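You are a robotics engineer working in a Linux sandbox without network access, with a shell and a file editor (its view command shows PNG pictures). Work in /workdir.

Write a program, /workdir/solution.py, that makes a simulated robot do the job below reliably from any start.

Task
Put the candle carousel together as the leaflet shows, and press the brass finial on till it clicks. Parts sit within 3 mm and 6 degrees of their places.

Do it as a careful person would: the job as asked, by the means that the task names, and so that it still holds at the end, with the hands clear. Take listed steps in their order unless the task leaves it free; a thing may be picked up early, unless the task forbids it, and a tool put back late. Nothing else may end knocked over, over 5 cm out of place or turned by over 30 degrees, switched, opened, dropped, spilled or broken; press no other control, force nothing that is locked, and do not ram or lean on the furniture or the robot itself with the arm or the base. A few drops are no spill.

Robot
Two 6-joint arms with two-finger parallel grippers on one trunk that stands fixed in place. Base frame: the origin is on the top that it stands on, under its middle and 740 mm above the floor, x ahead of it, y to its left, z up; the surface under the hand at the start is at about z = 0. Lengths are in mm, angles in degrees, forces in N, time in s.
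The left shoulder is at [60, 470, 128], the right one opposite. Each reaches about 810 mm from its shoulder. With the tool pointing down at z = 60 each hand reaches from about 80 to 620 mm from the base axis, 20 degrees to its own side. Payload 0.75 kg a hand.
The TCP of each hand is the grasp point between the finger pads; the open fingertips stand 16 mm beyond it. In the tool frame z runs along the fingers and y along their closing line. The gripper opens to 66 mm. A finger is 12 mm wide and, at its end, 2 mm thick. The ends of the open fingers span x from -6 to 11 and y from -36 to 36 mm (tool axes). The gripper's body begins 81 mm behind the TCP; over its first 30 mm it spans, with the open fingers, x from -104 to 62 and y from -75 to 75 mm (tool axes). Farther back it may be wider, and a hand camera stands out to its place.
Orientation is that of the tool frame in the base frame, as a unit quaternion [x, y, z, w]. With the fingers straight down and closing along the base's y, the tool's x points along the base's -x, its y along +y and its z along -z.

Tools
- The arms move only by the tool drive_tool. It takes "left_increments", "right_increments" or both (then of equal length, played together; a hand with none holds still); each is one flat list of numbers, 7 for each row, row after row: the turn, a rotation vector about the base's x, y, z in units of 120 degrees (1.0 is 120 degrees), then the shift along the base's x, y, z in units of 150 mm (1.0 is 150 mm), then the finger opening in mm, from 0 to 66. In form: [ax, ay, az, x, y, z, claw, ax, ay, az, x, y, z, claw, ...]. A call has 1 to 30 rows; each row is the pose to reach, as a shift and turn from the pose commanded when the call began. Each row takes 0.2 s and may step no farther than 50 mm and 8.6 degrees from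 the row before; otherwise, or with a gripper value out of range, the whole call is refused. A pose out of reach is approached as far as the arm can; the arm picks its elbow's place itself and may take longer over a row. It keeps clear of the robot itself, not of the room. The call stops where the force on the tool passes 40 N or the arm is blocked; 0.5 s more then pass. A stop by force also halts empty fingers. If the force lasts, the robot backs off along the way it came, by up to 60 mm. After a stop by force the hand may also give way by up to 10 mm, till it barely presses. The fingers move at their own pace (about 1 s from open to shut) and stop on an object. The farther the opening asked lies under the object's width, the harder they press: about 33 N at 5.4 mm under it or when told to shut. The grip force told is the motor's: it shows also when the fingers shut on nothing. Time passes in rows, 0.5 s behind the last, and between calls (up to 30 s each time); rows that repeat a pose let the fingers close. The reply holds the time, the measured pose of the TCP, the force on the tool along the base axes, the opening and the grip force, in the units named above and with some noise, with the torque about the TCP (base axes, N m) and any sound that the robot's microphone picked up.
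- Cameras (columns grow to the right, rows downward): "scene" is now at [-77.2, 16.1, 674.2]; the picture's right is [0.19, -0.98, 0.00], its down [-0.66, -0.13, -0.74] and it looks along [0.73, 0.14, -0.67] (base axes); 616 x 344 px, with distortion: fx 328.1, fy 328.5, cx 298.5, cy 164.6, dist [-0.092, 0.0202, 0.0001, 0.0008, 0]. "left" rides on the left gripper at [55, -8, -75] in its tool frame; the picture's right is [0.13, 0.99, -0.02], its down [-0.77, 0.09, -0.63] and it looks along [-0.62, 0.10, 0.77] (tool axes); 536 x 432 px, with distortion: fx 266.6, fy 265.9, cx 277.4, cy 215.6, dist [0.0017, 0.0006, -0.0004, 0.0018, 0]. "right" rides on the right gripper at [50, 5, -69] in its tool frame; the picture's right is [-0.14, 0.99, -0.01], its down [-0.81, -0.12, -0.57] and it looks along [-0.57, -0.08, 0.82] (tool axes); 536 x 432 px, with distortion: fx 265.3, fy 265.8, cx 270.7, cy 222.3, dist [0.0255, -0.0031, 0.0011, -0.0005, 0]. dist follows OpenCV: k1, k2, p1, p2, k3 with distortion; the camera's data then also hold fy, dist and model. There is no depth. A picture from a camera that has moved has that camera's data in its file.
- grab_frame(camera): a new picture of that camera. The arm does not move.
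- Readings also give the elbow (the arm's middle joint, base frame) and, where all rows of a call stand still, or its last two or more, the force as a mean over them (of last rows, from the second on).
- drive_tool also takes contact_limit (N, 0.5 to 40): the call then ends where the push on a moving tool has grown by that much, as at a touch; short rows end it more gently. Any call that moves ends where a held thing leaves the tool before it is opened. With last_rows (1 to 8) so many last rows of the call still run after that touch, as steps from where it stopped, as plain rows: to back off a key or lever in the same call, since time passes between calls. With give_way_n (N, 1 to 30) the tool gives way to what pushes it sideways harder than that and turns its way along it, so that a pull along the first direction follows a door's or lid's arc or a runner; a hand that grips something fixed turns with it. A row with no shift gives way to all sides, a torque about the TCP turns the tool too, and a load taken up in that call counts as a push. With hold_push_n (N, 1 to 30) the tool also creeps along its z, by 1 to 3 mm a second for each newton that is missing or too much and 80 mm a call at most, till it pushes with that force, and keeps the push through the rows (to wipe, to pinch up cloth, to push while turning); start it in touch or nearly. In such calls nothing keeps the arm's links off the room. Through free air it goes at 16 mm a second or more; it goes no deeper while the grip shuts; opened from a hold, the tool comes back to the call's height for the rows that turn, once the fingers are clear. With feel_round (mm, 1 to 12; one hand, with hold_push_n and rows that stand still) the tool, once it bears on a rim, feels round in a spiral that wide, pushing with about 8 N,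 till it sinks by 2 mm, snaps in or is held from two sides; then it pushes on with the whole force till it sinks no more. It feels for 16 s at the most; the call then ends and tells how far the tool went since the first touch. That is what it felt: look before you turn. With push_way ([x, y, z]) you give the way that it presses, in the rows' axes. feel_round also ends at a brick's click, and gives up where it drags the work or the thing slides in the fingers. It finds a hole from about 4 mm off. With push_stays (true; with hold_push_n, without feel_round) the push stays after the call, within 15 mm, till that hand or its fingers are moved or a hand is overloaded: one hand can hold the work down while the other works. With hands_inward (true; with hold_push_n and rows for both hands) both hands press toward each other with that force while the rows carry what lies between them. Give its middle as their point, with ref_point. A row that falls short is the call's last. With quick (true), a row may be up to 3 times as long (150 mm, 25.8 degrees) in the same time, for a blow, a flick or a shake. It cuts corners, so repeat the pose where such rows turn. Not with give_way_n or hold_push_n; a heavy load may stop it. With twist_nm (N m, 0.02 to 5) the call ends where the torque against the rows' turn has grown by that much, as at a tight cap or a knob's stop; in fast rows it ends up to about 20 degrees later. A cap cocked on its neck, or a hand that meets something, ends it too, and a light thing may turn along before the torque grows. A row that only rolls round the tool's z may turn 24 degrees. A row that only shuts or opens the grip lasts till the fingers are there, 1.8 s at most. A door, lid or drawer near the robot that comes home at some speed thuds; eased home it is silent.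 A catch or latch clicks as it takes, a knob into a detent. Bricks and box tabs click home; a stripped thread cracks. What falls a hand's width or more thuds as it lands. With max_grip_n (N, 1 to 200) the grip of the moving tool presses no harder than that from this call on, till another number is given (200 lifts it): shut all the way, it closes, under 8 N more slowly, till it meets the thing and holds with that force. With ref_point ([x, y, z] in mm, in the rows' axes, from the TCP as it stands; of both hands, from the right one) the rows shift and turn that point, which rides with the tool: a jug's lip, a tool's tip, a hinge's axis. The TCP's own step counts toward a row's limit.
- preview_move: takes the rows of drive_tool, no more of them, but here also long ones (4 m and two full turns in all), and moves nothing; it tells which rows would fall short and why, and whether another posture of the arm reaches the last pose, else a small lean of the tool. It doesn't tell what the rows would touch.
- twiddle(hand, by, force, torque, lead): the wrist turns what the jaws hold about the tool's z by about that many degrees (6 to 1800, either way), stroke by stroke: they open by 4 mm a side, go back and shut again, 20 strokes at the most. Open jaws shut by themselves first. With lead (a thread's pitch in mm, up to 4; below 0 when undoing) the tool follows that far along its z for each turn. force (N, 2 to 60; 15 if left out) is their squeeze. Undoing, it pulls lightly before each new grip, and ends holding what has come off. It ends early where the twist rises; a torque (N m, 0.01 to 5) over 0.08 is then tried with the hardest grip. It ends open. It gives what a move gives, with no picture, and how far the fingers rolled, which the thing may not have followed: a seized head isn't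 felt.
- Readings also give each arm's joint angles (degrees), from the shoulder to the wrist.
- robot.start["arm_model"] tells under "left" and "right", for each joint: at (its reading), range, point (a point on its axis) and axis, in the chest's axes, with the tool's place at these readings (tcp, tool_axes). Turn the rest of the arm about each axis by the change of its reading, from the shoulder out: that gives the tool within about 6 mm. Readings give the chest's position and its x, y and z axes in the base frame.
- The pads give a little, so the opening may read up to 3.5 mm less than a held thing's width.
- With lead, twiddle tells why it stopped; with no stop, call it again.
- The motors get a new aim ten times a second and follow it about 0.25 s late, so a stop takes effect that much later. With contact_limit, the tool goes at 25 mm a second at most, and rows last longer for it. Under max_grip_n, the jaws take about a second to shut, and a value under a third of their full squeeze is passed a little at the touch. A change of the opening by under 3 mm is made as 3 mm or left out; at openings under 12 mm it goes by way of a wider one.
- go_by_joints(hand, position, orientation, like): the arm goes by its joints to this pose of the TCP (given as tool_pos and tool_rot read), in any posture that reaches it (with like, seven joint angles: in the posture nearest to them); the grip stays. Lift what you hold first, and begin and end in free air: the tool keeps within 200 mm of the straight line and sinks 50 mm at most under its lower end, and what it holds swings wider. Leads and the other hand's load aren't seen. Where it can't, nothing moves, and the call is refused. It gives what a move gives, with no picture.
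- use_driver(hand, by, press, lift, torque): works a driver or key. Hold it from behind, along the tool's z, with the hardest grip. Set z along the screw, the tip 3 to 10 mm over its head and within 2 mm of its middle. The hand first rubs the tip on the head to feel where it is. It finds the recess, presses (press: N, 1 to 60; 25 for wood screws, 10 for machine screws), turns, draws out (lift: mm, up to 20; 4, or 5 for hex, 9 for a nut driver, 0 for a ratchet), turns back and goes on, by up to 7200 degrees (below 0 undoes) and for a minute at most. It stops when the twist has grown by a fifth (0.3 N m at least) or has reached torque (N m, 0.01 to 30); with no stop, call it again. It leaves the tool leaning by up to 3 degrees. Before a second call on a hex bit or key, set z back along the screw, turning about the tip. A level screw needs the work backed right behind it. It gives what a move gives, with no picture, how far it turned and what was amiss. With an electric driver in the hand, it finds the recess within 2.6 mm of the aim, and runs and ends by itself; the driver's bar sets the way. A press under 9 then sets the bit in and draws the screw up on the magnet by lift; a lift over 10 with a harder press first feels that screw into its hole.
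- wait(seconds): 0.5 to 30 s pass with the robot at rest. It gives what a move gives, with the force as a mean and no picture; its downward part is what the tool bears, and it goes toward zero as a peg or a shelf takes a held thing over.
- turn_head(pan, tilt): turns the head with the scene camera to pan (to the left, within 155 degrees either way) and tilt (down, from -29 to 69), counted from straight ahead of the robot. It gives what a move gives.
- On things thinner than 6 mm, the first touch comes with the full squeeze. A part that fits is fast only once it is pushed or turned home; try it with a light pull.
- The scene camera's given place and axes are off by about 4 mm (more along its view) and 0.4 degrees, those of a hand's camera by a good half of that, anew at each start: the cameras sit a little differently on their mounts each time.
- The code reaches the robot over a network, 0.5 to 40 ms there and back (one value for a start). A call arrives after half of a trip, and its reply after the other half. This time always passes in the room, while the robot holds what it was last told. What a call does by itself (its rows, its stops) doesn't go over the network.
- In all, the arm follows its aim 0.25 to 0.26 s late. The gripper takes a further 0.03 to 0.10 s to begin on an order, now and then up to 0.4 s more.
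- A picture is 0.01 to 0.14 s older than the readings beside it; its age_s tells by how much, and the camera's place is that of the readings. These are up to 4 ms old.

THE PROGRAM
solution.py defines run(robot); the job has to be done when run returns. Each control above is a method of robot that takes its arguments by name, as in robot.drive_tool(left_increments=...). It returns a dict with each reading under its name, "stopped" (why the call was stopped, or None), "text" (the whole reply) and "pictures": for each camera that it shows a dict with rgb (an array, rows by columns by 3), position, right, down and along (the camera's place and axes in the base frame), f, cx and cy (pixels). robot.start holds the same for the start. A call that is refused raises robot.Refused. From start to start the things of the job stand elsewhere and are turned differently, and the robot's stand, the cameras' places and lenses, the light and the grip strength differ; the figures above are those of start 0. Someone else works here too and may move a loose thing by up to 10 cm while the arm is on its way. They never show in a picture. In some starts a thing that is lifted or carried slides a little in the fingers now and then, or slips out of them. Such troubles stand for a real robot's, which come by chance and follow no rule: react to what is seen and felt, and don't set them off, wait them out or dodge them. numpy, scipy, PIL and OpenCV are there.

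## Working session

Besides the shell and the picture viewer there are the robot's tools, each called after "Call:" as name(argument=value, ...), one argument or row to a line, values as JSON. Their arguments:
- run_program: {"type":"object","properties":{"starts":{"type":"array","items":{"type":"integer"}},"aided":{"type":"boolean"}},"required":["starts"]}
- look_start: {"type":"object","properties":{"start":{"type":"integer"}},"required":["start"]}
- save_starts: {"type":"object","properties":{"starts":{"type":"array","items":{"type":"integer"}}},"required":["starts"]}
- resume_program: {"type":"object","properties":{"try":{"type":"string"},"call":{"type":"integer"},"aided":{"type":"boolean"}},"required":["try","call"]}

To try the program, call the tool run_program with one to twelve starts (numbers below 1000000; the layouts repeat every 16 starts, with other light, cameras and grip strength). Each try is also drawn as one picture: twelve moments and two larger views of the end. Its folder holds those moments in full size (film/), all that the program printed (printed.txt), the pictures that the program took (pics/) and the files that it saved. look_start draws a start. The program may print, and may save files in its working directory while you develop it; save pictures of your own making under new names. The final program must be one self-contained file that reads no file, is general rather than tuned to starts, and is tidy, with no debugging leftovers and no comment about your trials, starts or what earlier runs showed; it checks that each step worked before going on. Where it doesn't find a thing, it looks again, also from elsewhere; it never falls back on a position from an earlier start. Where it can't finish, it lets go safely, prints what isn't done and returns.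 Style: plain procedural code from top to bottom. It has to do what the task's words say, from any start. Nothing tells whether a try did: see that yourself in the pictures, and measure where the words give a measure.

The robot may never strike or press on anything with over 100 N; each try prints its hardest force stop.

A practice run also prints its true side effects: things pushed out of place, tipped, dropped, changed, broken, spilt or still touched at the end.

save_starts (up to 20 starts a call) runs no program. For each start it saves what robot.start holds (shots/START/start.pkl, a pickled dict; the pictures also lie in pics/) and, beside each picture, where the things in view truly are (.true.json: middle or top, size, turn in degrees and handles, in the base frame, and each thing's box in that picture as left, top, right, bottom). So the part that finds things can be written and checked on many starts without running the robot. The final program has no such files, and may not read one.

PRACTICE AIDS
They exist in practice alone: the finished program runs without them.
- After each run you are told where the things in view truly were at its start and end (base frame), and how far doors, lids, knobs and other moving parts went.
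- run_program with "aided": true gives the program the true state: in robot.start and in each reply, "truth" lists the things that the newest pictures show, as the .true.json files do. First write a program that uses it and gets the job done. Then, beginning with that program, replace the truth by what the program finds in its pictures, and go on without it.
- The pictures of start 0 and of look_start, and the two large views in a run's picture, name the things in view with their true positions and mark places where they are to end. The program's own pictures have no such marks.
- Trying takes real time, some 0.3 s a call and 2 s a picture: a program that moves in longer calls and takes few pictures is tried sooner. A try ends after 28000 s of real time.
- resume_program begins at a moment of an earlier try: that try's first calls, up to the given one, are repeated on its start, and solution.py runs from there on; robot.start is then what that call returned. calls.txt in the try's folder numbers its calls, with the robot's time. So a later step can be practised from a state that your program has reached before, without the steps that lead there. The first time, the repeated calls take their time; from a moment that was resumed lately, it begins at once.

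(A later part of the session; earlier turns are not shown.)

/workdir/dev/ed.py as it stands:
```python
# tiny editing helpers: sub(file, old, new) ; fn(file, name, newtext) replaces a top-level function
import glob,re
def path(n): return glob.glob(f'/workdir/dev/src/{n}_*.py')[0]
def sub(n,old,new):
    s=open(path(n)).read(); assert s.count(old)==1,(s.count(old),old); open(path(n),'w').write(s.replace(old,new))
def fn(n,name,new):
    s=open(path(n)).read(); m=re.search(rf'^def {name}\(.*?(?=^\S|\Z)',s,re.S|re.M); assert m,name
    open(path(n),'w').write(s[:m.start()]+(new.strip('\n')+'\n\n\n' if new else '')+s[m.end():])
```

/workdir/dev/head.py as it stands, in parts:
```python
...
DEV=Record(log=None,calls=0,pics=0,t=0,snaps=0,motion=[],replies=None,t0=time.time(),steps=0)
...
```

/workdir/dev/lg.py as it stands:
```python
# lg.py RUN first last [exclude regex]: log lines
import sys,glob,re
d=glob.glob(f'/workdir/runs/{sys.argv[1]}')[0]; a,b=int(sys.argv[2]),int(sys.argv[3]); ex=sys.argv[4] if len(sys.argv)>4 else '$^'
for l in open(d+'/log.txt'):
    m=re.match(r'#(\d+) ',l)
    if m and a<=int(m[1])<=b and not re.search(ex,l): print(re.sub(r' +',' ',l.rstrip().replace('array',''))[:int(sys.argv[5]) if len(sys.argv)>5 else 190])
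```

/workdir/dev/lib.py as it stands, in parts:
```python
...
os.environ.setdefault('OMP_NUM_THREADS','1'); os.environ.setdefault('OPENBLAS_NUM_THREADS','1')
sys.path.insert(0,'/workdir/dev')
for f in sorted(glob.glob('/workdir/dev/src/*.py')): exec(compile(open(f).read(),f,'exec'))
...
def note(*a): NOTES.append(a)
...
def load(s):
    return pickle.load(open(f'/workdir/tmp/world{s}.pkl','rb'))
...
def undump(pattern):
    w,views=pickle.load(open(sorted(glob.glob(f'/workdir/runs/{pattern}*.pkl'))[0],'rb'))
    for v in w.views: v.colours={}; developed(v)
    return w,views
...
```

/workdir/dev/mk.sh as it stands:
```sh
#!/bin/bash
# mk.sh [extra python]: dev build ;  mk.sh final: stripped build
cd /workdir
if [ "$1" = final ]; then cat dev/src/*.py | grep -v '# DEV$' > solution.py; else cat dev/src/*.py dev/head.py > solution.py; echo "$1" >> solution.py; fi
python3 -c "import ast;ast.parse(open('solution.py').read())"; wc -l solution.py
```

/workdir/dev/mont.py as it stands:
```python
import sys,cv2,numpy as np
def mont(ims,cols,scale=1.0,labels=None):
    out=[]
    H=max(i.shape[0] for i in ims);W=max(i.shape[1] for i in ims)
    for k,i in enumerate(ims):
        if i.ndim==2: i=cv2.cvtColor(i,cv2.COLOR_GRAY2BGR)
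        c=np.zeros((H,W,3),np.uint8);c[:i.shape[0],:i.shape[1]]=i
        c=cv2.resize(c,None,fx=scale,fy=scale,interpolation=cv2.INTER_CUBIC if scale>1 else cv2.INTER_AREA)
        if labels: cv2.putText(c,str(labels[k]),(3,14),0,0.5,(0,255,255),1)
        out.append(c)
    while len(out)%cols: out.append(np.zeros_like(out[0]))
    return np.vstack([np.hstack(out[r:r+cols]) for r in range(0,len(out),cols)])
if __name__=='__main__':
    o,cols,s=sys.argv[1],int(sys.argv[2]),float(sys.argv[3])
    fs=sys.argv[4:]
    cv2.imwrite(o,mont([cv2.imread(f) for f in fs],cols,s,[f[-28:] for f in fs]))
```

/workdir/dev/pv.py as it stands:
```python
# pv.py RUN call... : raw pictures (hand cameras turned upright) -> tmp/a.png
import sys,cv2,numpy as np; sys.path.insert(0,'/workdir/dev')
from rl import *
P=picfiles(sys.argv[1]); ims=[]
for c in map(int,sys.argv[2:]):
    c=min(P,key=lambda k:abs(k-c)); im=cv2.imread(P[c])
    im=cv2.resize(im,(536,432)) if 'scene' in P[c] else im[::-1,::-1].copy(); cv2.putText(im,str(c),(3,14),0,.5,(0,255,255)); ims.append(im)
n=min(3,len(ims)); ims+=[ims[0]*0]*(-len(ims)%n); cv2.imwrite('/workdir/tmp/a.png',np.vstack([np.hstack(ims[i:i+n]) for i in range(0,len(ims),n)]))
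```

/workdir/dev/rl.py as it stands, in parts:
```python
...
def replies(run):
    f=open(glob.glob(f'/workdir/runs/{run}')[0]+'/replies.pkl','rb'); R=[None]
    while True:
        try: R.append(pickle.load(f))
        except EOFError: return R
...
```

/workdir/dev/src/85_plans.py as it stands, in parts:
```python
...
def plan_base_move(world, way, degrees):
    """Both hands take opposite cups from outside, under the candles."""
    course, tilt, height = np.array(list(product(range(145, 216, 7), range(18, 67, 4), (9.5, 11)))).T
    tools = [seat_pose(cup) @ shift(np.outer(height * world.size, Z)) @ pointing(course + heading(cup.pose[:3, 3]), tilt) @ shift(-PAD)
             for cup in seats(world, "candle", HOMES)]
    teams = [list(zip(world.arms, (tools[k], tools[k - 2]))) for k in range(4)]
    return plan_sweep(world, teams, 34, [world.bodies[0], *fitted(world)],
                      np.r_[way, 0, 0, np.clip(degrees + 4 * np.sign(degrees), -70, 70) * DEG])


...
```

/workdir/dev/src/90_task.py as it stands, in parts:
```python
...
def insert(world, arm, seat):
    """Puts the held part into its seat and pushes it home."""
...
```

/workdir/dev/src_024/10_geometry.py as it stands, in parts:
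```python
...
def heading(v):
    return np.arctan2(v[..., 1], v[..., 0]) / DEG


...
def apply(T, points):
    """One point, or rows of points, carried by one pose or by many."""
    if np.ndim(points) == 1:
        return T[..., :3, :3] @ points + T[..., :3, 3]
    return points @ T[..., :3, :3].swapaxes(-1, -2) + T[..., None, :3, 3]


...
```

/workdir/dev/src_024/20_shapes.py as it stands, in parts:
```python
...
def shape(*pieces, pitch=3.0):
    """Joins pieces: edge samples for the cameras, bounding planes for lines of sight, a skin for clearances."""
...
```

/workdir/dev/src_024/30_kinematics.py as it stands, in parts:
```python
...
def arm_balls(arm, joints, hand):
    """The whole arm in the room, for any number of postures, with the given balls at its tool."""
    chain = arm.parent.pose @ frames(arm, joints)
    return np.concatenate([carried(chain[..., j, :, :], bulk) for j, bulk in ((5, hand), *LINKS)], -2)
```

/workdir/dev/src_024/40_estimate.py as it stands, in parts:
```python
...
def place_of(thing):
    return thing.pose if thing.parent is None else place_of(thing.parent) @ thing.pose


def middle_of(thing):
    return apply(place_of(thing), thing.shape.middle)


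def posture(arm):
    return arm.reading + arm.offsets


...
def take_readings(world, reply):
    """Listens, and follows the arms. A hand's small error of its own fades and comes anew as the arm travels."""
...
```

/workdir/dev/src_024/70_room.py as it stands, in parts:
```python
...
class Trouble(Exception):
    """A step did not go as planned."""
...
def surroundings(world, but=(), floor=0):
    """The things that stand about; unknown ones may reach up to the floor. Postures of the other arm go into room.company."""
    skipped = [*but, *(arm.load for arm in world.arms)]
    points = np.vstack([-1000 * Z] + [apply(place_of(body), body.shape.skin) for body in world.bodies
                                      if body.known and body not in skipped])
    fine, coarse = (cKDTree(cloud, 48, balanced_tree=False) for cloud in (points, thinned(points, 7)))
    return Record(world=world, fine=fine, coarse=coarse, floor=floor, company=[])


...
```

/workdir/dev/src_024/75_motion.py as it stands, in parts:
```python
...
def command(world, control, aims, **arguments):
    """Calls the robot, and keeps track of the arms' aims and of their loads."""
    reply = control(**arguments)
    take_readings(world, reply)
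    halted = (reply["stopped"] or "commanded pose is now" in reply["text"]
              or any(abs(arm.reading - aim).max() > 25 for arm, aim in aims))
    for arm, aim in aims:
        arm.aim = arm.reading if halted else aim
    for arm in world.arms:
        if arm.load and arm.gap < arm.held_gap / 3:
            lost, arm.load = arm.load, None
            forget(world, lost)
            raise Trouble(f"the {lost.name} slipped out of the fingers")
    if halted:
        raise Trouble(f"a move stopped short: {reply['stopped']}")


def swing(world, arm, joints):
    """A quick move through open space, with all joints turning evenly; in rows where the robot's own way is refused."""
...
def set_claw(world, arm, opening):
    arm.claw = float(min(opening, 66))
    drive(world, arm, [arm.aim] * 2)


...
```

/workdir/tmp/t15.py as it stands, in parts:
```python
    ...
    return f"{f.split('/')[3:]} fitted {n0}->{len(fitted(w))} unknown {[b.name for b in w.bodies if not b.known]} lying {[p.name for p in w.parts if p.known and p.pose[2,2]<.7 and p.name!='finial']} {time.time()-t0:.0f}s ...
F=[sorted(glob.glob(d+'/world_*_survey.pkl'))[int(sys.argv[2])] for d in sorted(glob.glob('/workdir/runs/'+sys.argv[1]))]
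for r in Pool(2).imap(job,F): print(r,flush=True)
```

```bash
cd /workdir && grep "leant" runs/023_start127/log.txt | awk '{printf "%s:%s ",$1,$(NF-1)}'; echo; python3 dev/lg.py 023_start127 140 240 'track|still|spin|settle|leant|line_up' 170 | head -50; python3 dev/lg.py 022_start118 586 605 'track|still|spin|settle' 170 | head -20
```

```text
#171:4 #172:4 #173:6 #174:5 #175:5 #176:6 #177:11 #178:18 #179:17 #180:4 #183:5 #184:4 #185:4 #186:4 #187:4 #188:6 #189:6 #190:6 #191:5 #192:7 #193:7 #194:7 #195:7 #196:7 #197:13 #198:16 #199:15 #204:10 #205:15 #206:12 
#142 glide left [16. 42. 19.] err [-0.5 0.01 0.91] F [11.7, -7.1, -0.3]
#144 PLACED tree True
#144 === step 5 t 199.70 real 507 cpu 113 size 92.66 seated 2 unknown []
#144 PICK toadstool left [386. 468. -3.] 1.08 [ 17. 23. 108. -30. 82. 144.] tilt 42.00 [ 0. -0. 35.77] 51.76 13.43 31.95
#146 swing left [-32. 16. 48. -31. 81. 83.] err [-0.08 -0.11 0.1 -0.2 0. -0.01]
#147 swing left [ 20. 14. 46. -28. 82. 93.] err [ 0.05 0.13 -0.65 -0.07 0.56 -0.22]
#148 swing left [ 20. 22. 102. -28. 89. 143.] err [-0.02 0.04 -0.3 0.15 0.13 -0.27]
#150 glide left [-11. -23. -26.] err [0.41 0.05 0.31] F [1.9, 1.2, 1.7]
#152 glide left [-2. -4. -7.] err [0.71 0.54 1.21] F [2.0, 0.1, 3.2]
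#155 gap 23.90 25.76
#156 glide left [ 0. 0. 22.] err [ 0.77 1.05 -0.47] F [-1.7, -0.2, -4.9]
#157 glide left [ 0. 0. 14.] err [1.17 0.51 0.86] F [-1.3, -0.5, -4.0]
#157 === step 6 t 218.50 real 528 cpu 114 size 92.66 seated 2 unknown []
#159 swing right [ 23. 53. 42. 52. 90. -56.] err [ 0.07 0.02 -0.25 -0.21 0.01 0.8 ]
#161 swing left [ 17. 16. 69. -29. 77. 85.] err [ 0.11 -0.07 0.15 -0.57 -0.05 0.39]
#162 swing left [-71. 25. 55. 8. 77. -77.] err [-0.07 -0.09 0.32 0.29 -0.35 -0.17]
#163 swing left [-71. 35. 61. 41. 72. -77.] err [ 0.06 -0.02 0. 0.06 -0.05 0.13]
#166 glide left [ 69. -3. -78.] err [ 0.85 0.26 -0.84] F [-5.3, 10.2, 0.3]
#167 glide left [-1. -0. -6.] err [ 0.38 -0.46 0.45] F [0.6, -1.8, 1.6]
#177 enter [0. 0. 0.] [-0.64 0.73 2.75] F [-2.1, 3.1, 2.3]
#178 enter [0. 0. 0.] [-0.97 1.41 2.83] F [-7.3, 15.0, 0.8]
#179 glide left [0. 0. 6.] err [ 0.87 -0.49 3.28] F [-0.1, 1.2, -3.3]
#180 glide left [-1. 2. -7.] err [0.01 0.13 1.19] F [4.1, -10.9, -1.6]
#197 enter [0. 0. 0.] [ 0.28 -0.97 1.37] F [-3.3, 8.9, 1.9]
#198 enter [0. 0. 0.] [ 1.18 -2.1 0.66] F [-6.0, 15.3, 0.6]
#199 glide left [0. 0. 6.] err [-0.05 0.24 1.58] F [-1.2, 2.1, -3.2]
#200 glide left [ 0. -2. -3.] err [ 0.42 0.53 -0.29] F [5.5, -11.4, -1.3]
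#204 enter [0.4 0. 0. ] [ 0.1 -0.76 -0.33] F [-5.7, 11.9, 1.4]
#205 enter [0.4 0. 0. ] [ 0.3 -1.25 -0.55] F [-6.1, 11.8, 2.1]
#206 glide left [0. 0. 6.] err [0.42 0.2 1.98] F [-0.1, 0.1, -3.4]
#207 glide left [-1. -1. -2.] err [ 0.59 -0.58 0.61] F [5.7, -11.0, -0.6]
#213 enter [-0.2 0.35 0. ] [ 1.49 -1.92 -8.48] F [-3.2, 7.3, 1.0]
#215 entered [ 0.48 -0.34 -8.39] 0.79
#216 glide left [ 0. 0. -2.] err [-0.67 -0.46 1.41] F [-0.4, -1.8, 5.3]
#218 sunk [ 0.89 -0.17 0.59] F [-0.4, -1.8, 5.3]
#221 glide left [-104. -4. 114.] err [-0.98 1.22 -0.17] F [0.4, 0.9, -4.1]
#223 PLACED toadstool True
#223 === step 7 t 292.00 real 635 cpu 123 size 92.66 seated 3 unknown []
#223 PICK pillar right [ 359. -177. 5.] 0.16 [ 59. 34. 80. -32. 95. 135.] tilt 42.00 [ 0. -0. 59.77] 42.31 13.53 32.00
#224 swing left [ 0. -29. 108. 0. 81. 0.] err [-0.16 0.29 -0.36 0.12 0.5 -0.14]
#227 swing right [ 23. 27. 35. 46. 99. 115.] err [ 0.14 -0.38 0.1 0.03 -0.17 -0.22]
#228 swing right [ 63. 39. 68. -31. 103. 134.] err [ 0.07 -0.12 0.02 -0.01 -0.06 0.24]
#230 glide right [ 15. -38. -12.] err [-0.55 0.09 0.64] F [3.3, 7.6, -2.0]
#232 glide right [ 3. -5. -5.] err [ 0.19 -0.28 0.97] F [3.4, 7.2, -1.2]
#233 gap 14.30 16.31
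#234 glide right [ 0. 0. 22.] err [0.28 1.57 0. ] F [0.2, 0.8, -4.0]
#235 glide right [-3. 9. 26.] err [-0.08 0.34 0.02] F [0.4, 0.2, -4.0]
#235 === step 8 t 317.60 real 668 cpu 129 size 92.66 seated 3 unknown []
#236 PLACE pillar base [517. -32. 7.] 0.05 [ 40. 36. 75. 23. 31. -33.] 18.79 32.00
#237 swing left [-26. 42. 64. -73. 76. 42.] err [-0.08 0.33 -0.07 0.1 0.28 -0.16]
#586 swing right [27. 24. 66. 40. 83. 7.] err [ 0.03 -0.25 0.21 -0.2 0.08 0.22]
#588 text ['stopped (left hand): the held thing left the tool; the commanded pose is now the measured one']
#588 TROUBLE a move stopped short: stopped (left hand): the held thing left the tool; the commanded pose is now the measured one
#588 === step 29 t 788.60 real 1237 cpu 163 size 99.85 seated 12 unknown []
#590 swing right [ 0. -29. 108. 0. 81. 0.] err [-0.03 -0.01 -0.08 0.22 -0.12 0.01]
#593 swing right [ 59. 30. 52. -14. 91. -31.] err [-0.01 -0.06 -0.09 0.13 0.32 0.18]
#595 swing left [ -9. -21. 118. 0. 78. 55.] err [-0.16 -0.07 -0.28 0.35 0.24 -0.29]
#597 swing right [ 29. 27. 61. 7. 88. -71.] err [ 0.1 -0.2 0.2 -0.25 -0.25 0.2 ]
#599 swing left [-53. 27. 60. 5. 86. 15.] err [-0.04 -0.22 0.28 0.28 0.05 -0.03]
#600 find hub [537. 181. 12.] 0.33 0.76 349 0.76
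#600 find vane [550. 219. 27.] 0.25 0.68 281 0.65
#600 PICK hub left [538. 181. 2.] 7.21 [-39. 42. 69. 26. 61. -77.] tilt 24.00 [ 0. -0. 9.99] 66 6.76 32.00
#601 swing left [-46. 24. 58. 12. 86. 15.] err [ 0.02 -0.04 -0.25 -0.15 0.08 -0.2 ]
#602 swing left [-46. 26. 61. 25. 80. -77.] err [ 0.01 -0.11 0.07 0.27 -0.17 -0.07]
#603 swing left [-42. 36. 68. 25. 69. -77.] err [-0. -0.05 -0.27 0.15 0.32 -0.11]
#605 glide left [ 22. 11. -57.] err [ 0.15 -0.54 1.04] F [-6.9, 4.6, 0.7]
```

```bash
cd /workdir && sed -n 63,112p dev/src/30_kinematics.py; cat dev/rl.py; ls runs/023_start127/*.pkl runs/023_start127/film; cat > tmp/t17.py <<'E'
import sys; sys.path.insert(0,'/workdir/dev')
from lib import *
import rl
w,_=undump('023_start127/world_*_end'); R=rl.replies('023_start127')
a=w.arms[0]; L=w.bodies[3]; print('leaflet',place_of(L)[:3,3],heading(place_of(L)[:3,0]), 'offsets',a.offsets, a.parent.pose[:3,3])
w0,_=undump('023_start127/world_*_survey'); print('leaflet0',place_of(w0.bodies[3])[:3,3],heading(place_of(w0.bodies[3])[:3,0]))
for c in(163,166,167,171,177,178,197,205,213,216):
    take_readings(w,R[c-1][2]); B=arm_balls(a,posture(a),FIST); r=[]
    for b in w.bodies[:4]:
        P=apply(place_of(b),b.shape.skin); d,i=cKDTree(P).query(B[:,:3]); d-=B[:,3]; k=d.argmin()
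        if d[k]<60: r.append((b.name,d[k].round(1),k,B[k].round(),b.shape.skin[i[k]].round()))
    O=arm_balls(w.arms[1],posture(w.arms[1]),FIST)
    print(c,posture(a).round(1),r,'other',(norm(B[:,None,:3]-O[:,:3],axis=2)-B[:,None,3]-O[:,3]).min().round())
E
python3 tmp/t17.py | sed 's/array//g; s/np.[a-z0-9]*//g'
```

```text
# ---------------------------------------------------------------- the arms' bulk, as balls (x, y, z, radius)

def balls(radius, xs, ys, zs):
    """Balls whose middles fill the given spans."""
    ticks = [np.linspace(a, b, int(np.ceil((b - a) / radius)) + 1) for a, b in (xs, ys, zs)]
    return np.array([(*middle, radius) for middle in product(*ticks)])


def finger_balls():
    """One finger, with its pad's tip at y = 0."""
    layers = []
    for z in (14.3, 12, 9, 5.5, 1, -4, -10, -17, -25, -35, -46, -62):
        low, high, inner, outer = (np.interp(-z, (-15.6, 15, 30, 46, 60), side) for side in (
            (-2, -13.5, -19.5, -26, -21), (9.5, 17, 22, 32, 24), (0, 3.1, 4.6, 6, 6), (2, 17, 24, 28, 28)))
        r = (outer - inner) / 2
        layers.append(balls(r * 1.1, (low + r, high - r), (inner + r * 1.1,) * 2, (z, z)))
    return np.vstack(layers)


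FINGER = finger_balls()
GRIPPER = np.vstack([balls(13, (-9, 12), (-66, 66), (-89, -89)), balls(12.5, (30, 51), (0, 0), (-84, -84)),
                     balls(20, (-45, -2), (0, 0), (-117, -117)), balls(25, (-94, -72), (-4, 4), (-122, -116)),
                     balls(36, (0, 0), (0, 0), (-170, -150))])
LINKS = ((1, np.array([(*(UPPER_ARM * share + Y * y), 27) for share in np.linspace(0.3, 1, 8) for y in (-31, 0, 31)])),
         (2, np.vstack([[(0, side * np.interp(z, (45, 200), (33, 5)), z, 28) for z in range(30, 200, 30) for side in (-1, 1)],
                        balls(32, (18, 18), (0, 0), (30, 180)), balls(38, (0, 0), (0, 0), (200, 300))])))


def visible_hand(gap):
    """The gripper with its fingers and its cameras, in the tool's frame."""
    finger = FINGER + [0, gap / 2, 0, 0]
    return np.vstack([finger, finger * [1, -1, 1, 1], GRIPPER])


def hand_balls(gap):
    """The same with the cleft between the fingers' roots filled, as things jam there."""
    return np.vstack([visible_hand(gap), balls(12, (-11, 16), (-gap / 2, gap / 2), (-64, -50))])


def carried(T, bulk):
    middles = apply(T, bulk[..., :3])
    return np.concatenate([middles, np.broadcast_to(bulk[..., 3:], (*middles.shape[:-1], 1))], -1)


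def arm_balls(arm, joints, hand):
    """The whole arm in the room, for any number of postures, with the given balls at its tool."""
    chain = arm.parent.pose @ frames(arm, joints)
    return np.concatenate([carried(chain[..., j, :, :], bulk) for j, bulk in ((5, hand), *LINKS)], -2)


import pickle,glob
def replies(run):
    f=open(glob.glob(f'/workdir/runs/{run}')[0]+'/replies.pkl','rb'); R=[None]
    while True:
        try: R.append(pickle.load(f))
        except EOFError: return R
def picfiles(run):
    """call number -> picture file"""
    import json,os
    d=glob.glob(f'/workdir/runs/{run}')[0]; R=replies(run); out={}
    fs=[(f[:-5]+'.png',json.load(open(f))['position']) for f in sorted(glob.glob(d+'/pics/*.json')) if 'true' not in f]
    for i,e in enumerate(R):
        if e and e[0]=='grab_frame':
            (c,p),=e[2]['pictures'].items()
            m=[f for f in fs if c in f[0].split('/')[-1] and list(f[1])==list(p['position'])]
            if m: out[i]=m[0][0]; fs.remove(m[0])
    return out
runs/023_start127/motion.pkl
runs/023_start127/replies.pkl
runs/023_start127/snaps.pkl
runs/023_start127/world_0055_survey.pkl
runs/023_start127/world_0067_survey.pkl
runs/023_start127/world_1226_survey.pkl
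runs/023_start127/world_1228_end.pkl

runs/023_start127/film:
00_0s.png
01_33s.png
02_115s.png
03_184s.png
04_292s.png
05_451s.png
06_705s.png
07_864s.png
08_1068s.png
09_1279s.png
10_1435s.png
11_1583s.png
leaflet [287.23   8.36  -2.2 ] -1.9078371852398601 offsets [ 0.98  0.22 -0.11 -3.55  0.23 -0.85] [3.38 4.41 1.24]
leaflet0 [287.07   5.29  -2.8 ] -1.5313193785090427
163 [-70.6  25.1  55.3   8.2  76.8 -76.8] [] other 205.0Traceback (most recent call last):
  File "/workdir/tmp/t17.py", line 8, in <module>
    take_readings(w,R[c-1][2]); B=arm_balls(a,posture(a),FIST); r=[]
    ~~~~~~~~~~~~~^^^^^^^^^^^^^
  File "/workdir/dev/src/40_estimate.py", line 97, in take_readings
    joints = np.delete(reply[arm.name + "_joint angles"], 2) * arm.signs
                       ~~~~~^^^^^^^^^^^^^^^^^^^^^^^^^^^^
KeyError: 'left_joint angles'
```

```bash
cd /workdir && sed -i 's/R\[c-1\]/R[c]/; s#world_\*_end#world_0067_survey#' tmp/t17.py && python3 tmp/t17.py | sed 's/array//g; s/np.[a-z0-9]*//g; s/  */ /g'; python3 dev/pv.py 023_start127 168 169 182
```

```text
leaflet [287.33 6.74 -4.21] -1.6587872609011491 offsets [ 0.97 0.25 -0.22 -3.5 0.24 -0.87] [3.23 3.88 1.61]
leaflet0 [287.07 5.29 -2.8 ] -1.5313193785090427
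163 [-70.5 34.8 60.6 41. 72.2 -76.5] [('leaflet', (33.0), (42), ([156., 213., 318., 32.]), ([-152., 201., 259.]))] other 117.0
166 [-64.4 47.9 52.3 42.6 67.7 -79.7] [('base', (30.3), (0), ([426., -21., 102., 45.]), ([-71., -2., 36.])), ('leaflet', (4.0), (23), ([137., 248., 270., 27.]), ([-152., 211., 259.]))] other 53.0
167 [-64.3 48.1 53. 42.6 66.8 -80.2] [('base', (25.0), (0), ([425., -21., 96., 45.]), ([-71., -2., 36.])), ('leaflet', (3.3), (23), ([137., 248., 269., 27.]), ([-152., 211., 259.]))] other 54.0
171 [-64.3 48.3 52.8 42.8 66.9 -80.7] [('base', (24.8), (0), ([426., -21., 96., 45.]), ([-71., -2., 36.])), ('leaflet', (2.6), (23), ([137., 248., 269., 27.]), ([-152., 211., 259.]))] other 53.0
177 [-64.3 48.5 52.7 42.6 66.8 -80.2] [('base', (22.5), (0), ([426., -22., 93., 45.]), ([-71., -2., 36.])), ('leaflet', (1.7), (23), ([138., 247., 268., 27.]), ([-152., 211., 259.]))] other 53.0
178 [-64.4 48.8 52.1 42.6 67.1 -80. ] [('base', (22.6), (0), ([426., -23., 93., 45.]), ([-71., -5., 36.])), ('leaflet', (0.4), (23), ([138., 247., 266., 27.]), ([-152., 211., 259.]))] other 53.0
197 [-64.2 48.8 52.2 42. 67.5 -79.9] [('base', (21.7), (0), ([426., -20., 92., 45.]), ([-71., -2., 36.])), ('leaflet', (0.7), (23), ([139., 247., 267., 27.]), ([-152., 211., 259.]))] other 55.0
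205 [-64.2 48.6 53. 42.2 66.8 -79.8] [('base', (19.9), (0), ([426., -20., 90., 45.]), ([-71., -2., 36.])), ('leaflet', (1.4), (23), ([139., 247., 267., 27.]), ([-152., 211., 259.]))] other 55.0
213 [-64.1 47.5 56.8 43.2 63.6 -79.9] [('base', (12.3), (0), ([425., -18., 82., 45.]), ([-70., 0., 36.])), ('leaflet', (4.3), (29), ([160., 199., 280., 28.]), ([-152., 191., 259.]))] other 59.0
216 [-64.2 47.5 56.9 43.4 63.5 -80.1] [('base', (11.5), (0), ([424., -18., 81., 45.]), ([-70., 0., 36.])), ('leaflet', (3.9), (29), ([159., 199., 280., 28.]), ([-152., 191., 259.]))] other 60.0
```

View /workdir/tmp/a.png

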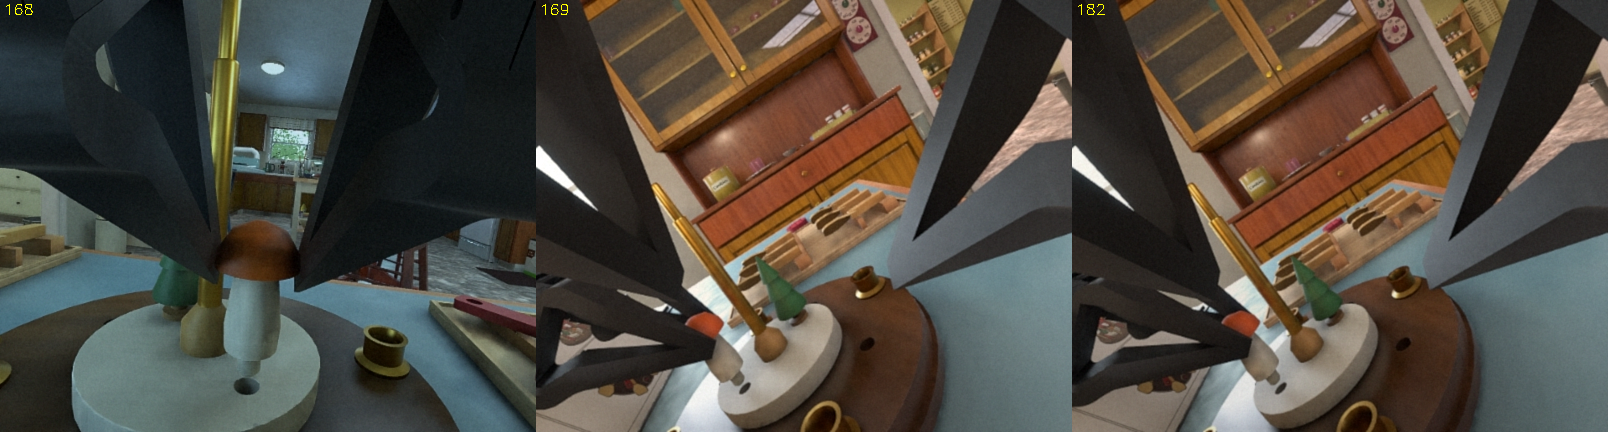

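```bash
cd /workdir && python3 - <<'E'
import sys; sys.path.insert(0,'dev')
from ed import *
sub(70,'''    points = np.vstack([-1000 * Z] + [apply(place_of(body), body.shape.skin) for body in world.bodies
                                      if body.known and body not in skipped])
''','''    points = np.vstack([-1000 * Z] + [apply(place_of(body), body.shape.skin * (LEAFLET_BERTH if body.name == "leaflet" else 1))
                                      for body in world.bodies if body.known and body not in skipped])
''')
sub(70,'''FIST = ''','''LEAFLET_BERTH = 1.06  # the elbows pass close by the leaflet's corners, so it counts as this much larger
FIST = ''')
sub(75,'''        raise Trouble(f"a move stopped short: {reply['stopped']}")
''','''        raise Trouble(f"a move stopped short: {reply['stopped']}")
    if "leant on" in reply["text"]:
        raise Trouble("an arm touched something")
''')
E
cat > tmp/t18.py <<'E'
# least modelled clearance of the arms from the leaflet and from each other over whole runs
import sys; sys.path.insert(0,'/workdir/dev')
from lib import *
import rl
for d in sorted(glob.glob('/workdir/runs/'+sys.argv[1])):
    w,_=pickle.load(open(sorted(glob.glob(d+'/world_*_survey.pkl'))[0],'rb')); R=rl.replies(d.split('/')[-1]); L=w.bodies[3]; T=cKDTree(apply(place_of(L),L.shape.skin)); m=[]
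    for c,e in enumerate(R):
        if e and e[0]!='grab_frame' and not isinstance(e[2],str):
            B=[arm_balls(a,np.delete(e[2][a.name+'_joint angles'],2)*a.signs+a.offsets,GRIPPER) for a in w.arms]
            m.append([c]+[(T.query(b[:,:3])[0]-b[:,3]).min() for b in B]+[(norm(B[0][:,None,:3]-B[1][:,:3],axis=2)-B[0][:,None,3]-B[1][:,3]).min()])
    m=np.array(m); print(d[-3:],*[f'{n} {m[:,i].min():.0f}@{m[m[:,i].argmin(),0]:.0f}' for i,n in((1,'L'),(2,'R'),(3,'arms'))],end=' | ')
E
python3 tmp/t18.py '02[2-4]_*'; echo; python3 tmp/t_plan.py 15 0 1 7 8 9 10 11 | cut -c1-300
```

```text
112 L 45@10 R 33@1090 arms 56@407 | 113 L 15@707 R 40@1146 arms 46@95 | 114 L 16@198 R 9@591 arms 56@891 | 115 L 4@593 R 33@863 arms 64@887 | 116 L 31@871 R 32@851 arms 55@116 | 117 L 15@170 R 16@243 arms 53@190 | 118 L 11@293 R 23@691 arms 60@786 | 119 L 7@191 R 15@454 arms 12@76 | 120 L 2@1315 R 13@583 arms 38@68 | 121 L 28@283 R 14@446 arms 60@467 | 122 L 26@200 R 4@656 arms 35@640 | 123 L 13@192 R 9@571 arms 32@358 | 124 L 13@561 R 14@542 arms 40@361 | 125 L 28@765 R 17@581 arms 39@189 | 126 L 17@591 R 16@559 arms 47@1220 | 127 L 0@178 R 14@544 arms 46@876 | 128 L 9@187 R 13@505 arms 45@659 | 129 L 9@164 R 31@637 arms 48@657 | 130 L 17@206 R 8@618 arms 48@737 | 131 L 4@195 R 18@284 arms 48@170 | 132 L 6@202 R 11@575 arms 41@201 | 133 L 11@200 R 10@560 arms 49@331 | 134 L 12@193 R 16@627 arms 44@587 | 135 L 15@766 R 11@624 arms 14@70 | 
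15: |spi r36 |tre l36 |toa l42 |pil r42 r42 r42 B46/33[6] r30 |can r18 r30 r42 B70/15[6] r18 |cro r18 |hub l24 |van l12 H l12 H l12 H l12 H l12 H l18 |fin l54 75s
0: |spi r36 |tre l24 |toa l36 |pil r42 r42 r36 r60f |can r18 r36 B-46/32[6] r24 B-70/18[7] r30 |cro r18 |hub l24 |van l63>t0(61) l12 H l12 H l12 H l12 H l12 H l24[7](3) |fin l48 73s
1: |spi r36 |tre l30 |toa l36 |pil r42 r42 r42 l54 |can r18 r24 B-46/27[6] r24 B-70/11[9] r36 |cro r24 |hub l24 |van l12 H l12 H l18 H l21>t0(3) l18 H l24 H l6 |fin l48 70s
7: |spi B0/98[5] r36 |tre l30 |toa l42 |pil r42 r42 r42 r60 |can r24 r18 B-56/0[7] r18 B-70/0[8] r30 |cro r24 |hub l12 |van l24 l6 H l6 H l6 H l6 H l18 |fin l60[8] 83s
8: |spi B0/81[4] r36 |tre l24 |toa l30(3) |pil r42 r42 r42 r24 |can r18 r18 r48 B70/0[6] r30 |cro r12 |hub l24 |van l31[14] H l12 H l12 H l12 H l18 H l30 |fin l101>t0(6) l48 85s
9: |spi r36 |tre l24 |toa l18 |pil r42 l42 r42 B-70/50[5] r30 |can r12 r12 B70/0[7] r18 B56/0[7] r18 |cro r24 |hub l12 |van l0 H l6 H l6 H l6 H l6 H l6 |fin l48 96s
10: |spi B0/85[5] r36 |tre l48 |toa B-38/0[5] l30 |pil r42 r36 r36 r36 |can r18 r24 r30(3) B-70/0[7] r42 |cro r12 |hub l36 |van l87[16]>t4(5) l30 H l30 H l30 H l30 H l30 H l15>t0(6) l30 |fin l60f[7] 81s
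11: |spi r36 |tre l30 |toa l42 |pil r42 r42 r42 B-56/32[5] r30 |can r24 r18 B70/7[6] r12 B46/0[6] r12f |cro r24 |hub l24 |van l12 H l12 H l12 H l18 H l24 H l18 |fin l60[6] 75s
```

```bash
cd /workdir && python3 - <<'E'
import sys; sys.path.insert(0,'dev')
from ed import *
sub(85,'range(145, 216, 7), range(18, 67, 4)','range(145, 216, 7), range(22, 67, 4)')
E
cat > dev/drops.py <<'E'
_swing=swing
def swing(world,arm,joints):
    if not hasattr(DEV,'drops'):
        DEV.rng=np.random.default_rng(int(abs(world.robot.start['pictures']['scene']['position'][0])*1000+abs(world.robot.start['left_tool_pos'][1])*10) if world.robot.start else 0)
        DEV.drops=list(DEV.rng.choice(['spindle','tree','toadstool','pillar','pillar','pillar','candle','candle','candle','cross','hub','vane','vane','vane','finial'],3,replace=False)); print('drops',*DEV.drops)
    if arm.load and arm.load.name in DEV.drops and DEV.rng.random()<.5:
        DEV.drops.remove(arm.load.name); _swing(world,arm,posture(arm)+(joints-posture(arm))*DEV.rng.random())
        note('DROP',arm.load.name,middle_of(arm.load).round()); print('DROP',arm.load.name,middle_of(arm.load).round())
        set_claw(world,arm,arm.gap+10); set_claw(world,arm,0)
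    _swing(world,arm,joints)
E
bash dev/mk.sh "$(cat dev/drops.py)"; cp -r dev/src dev/src_025
```

```text
2268 solution.py
```

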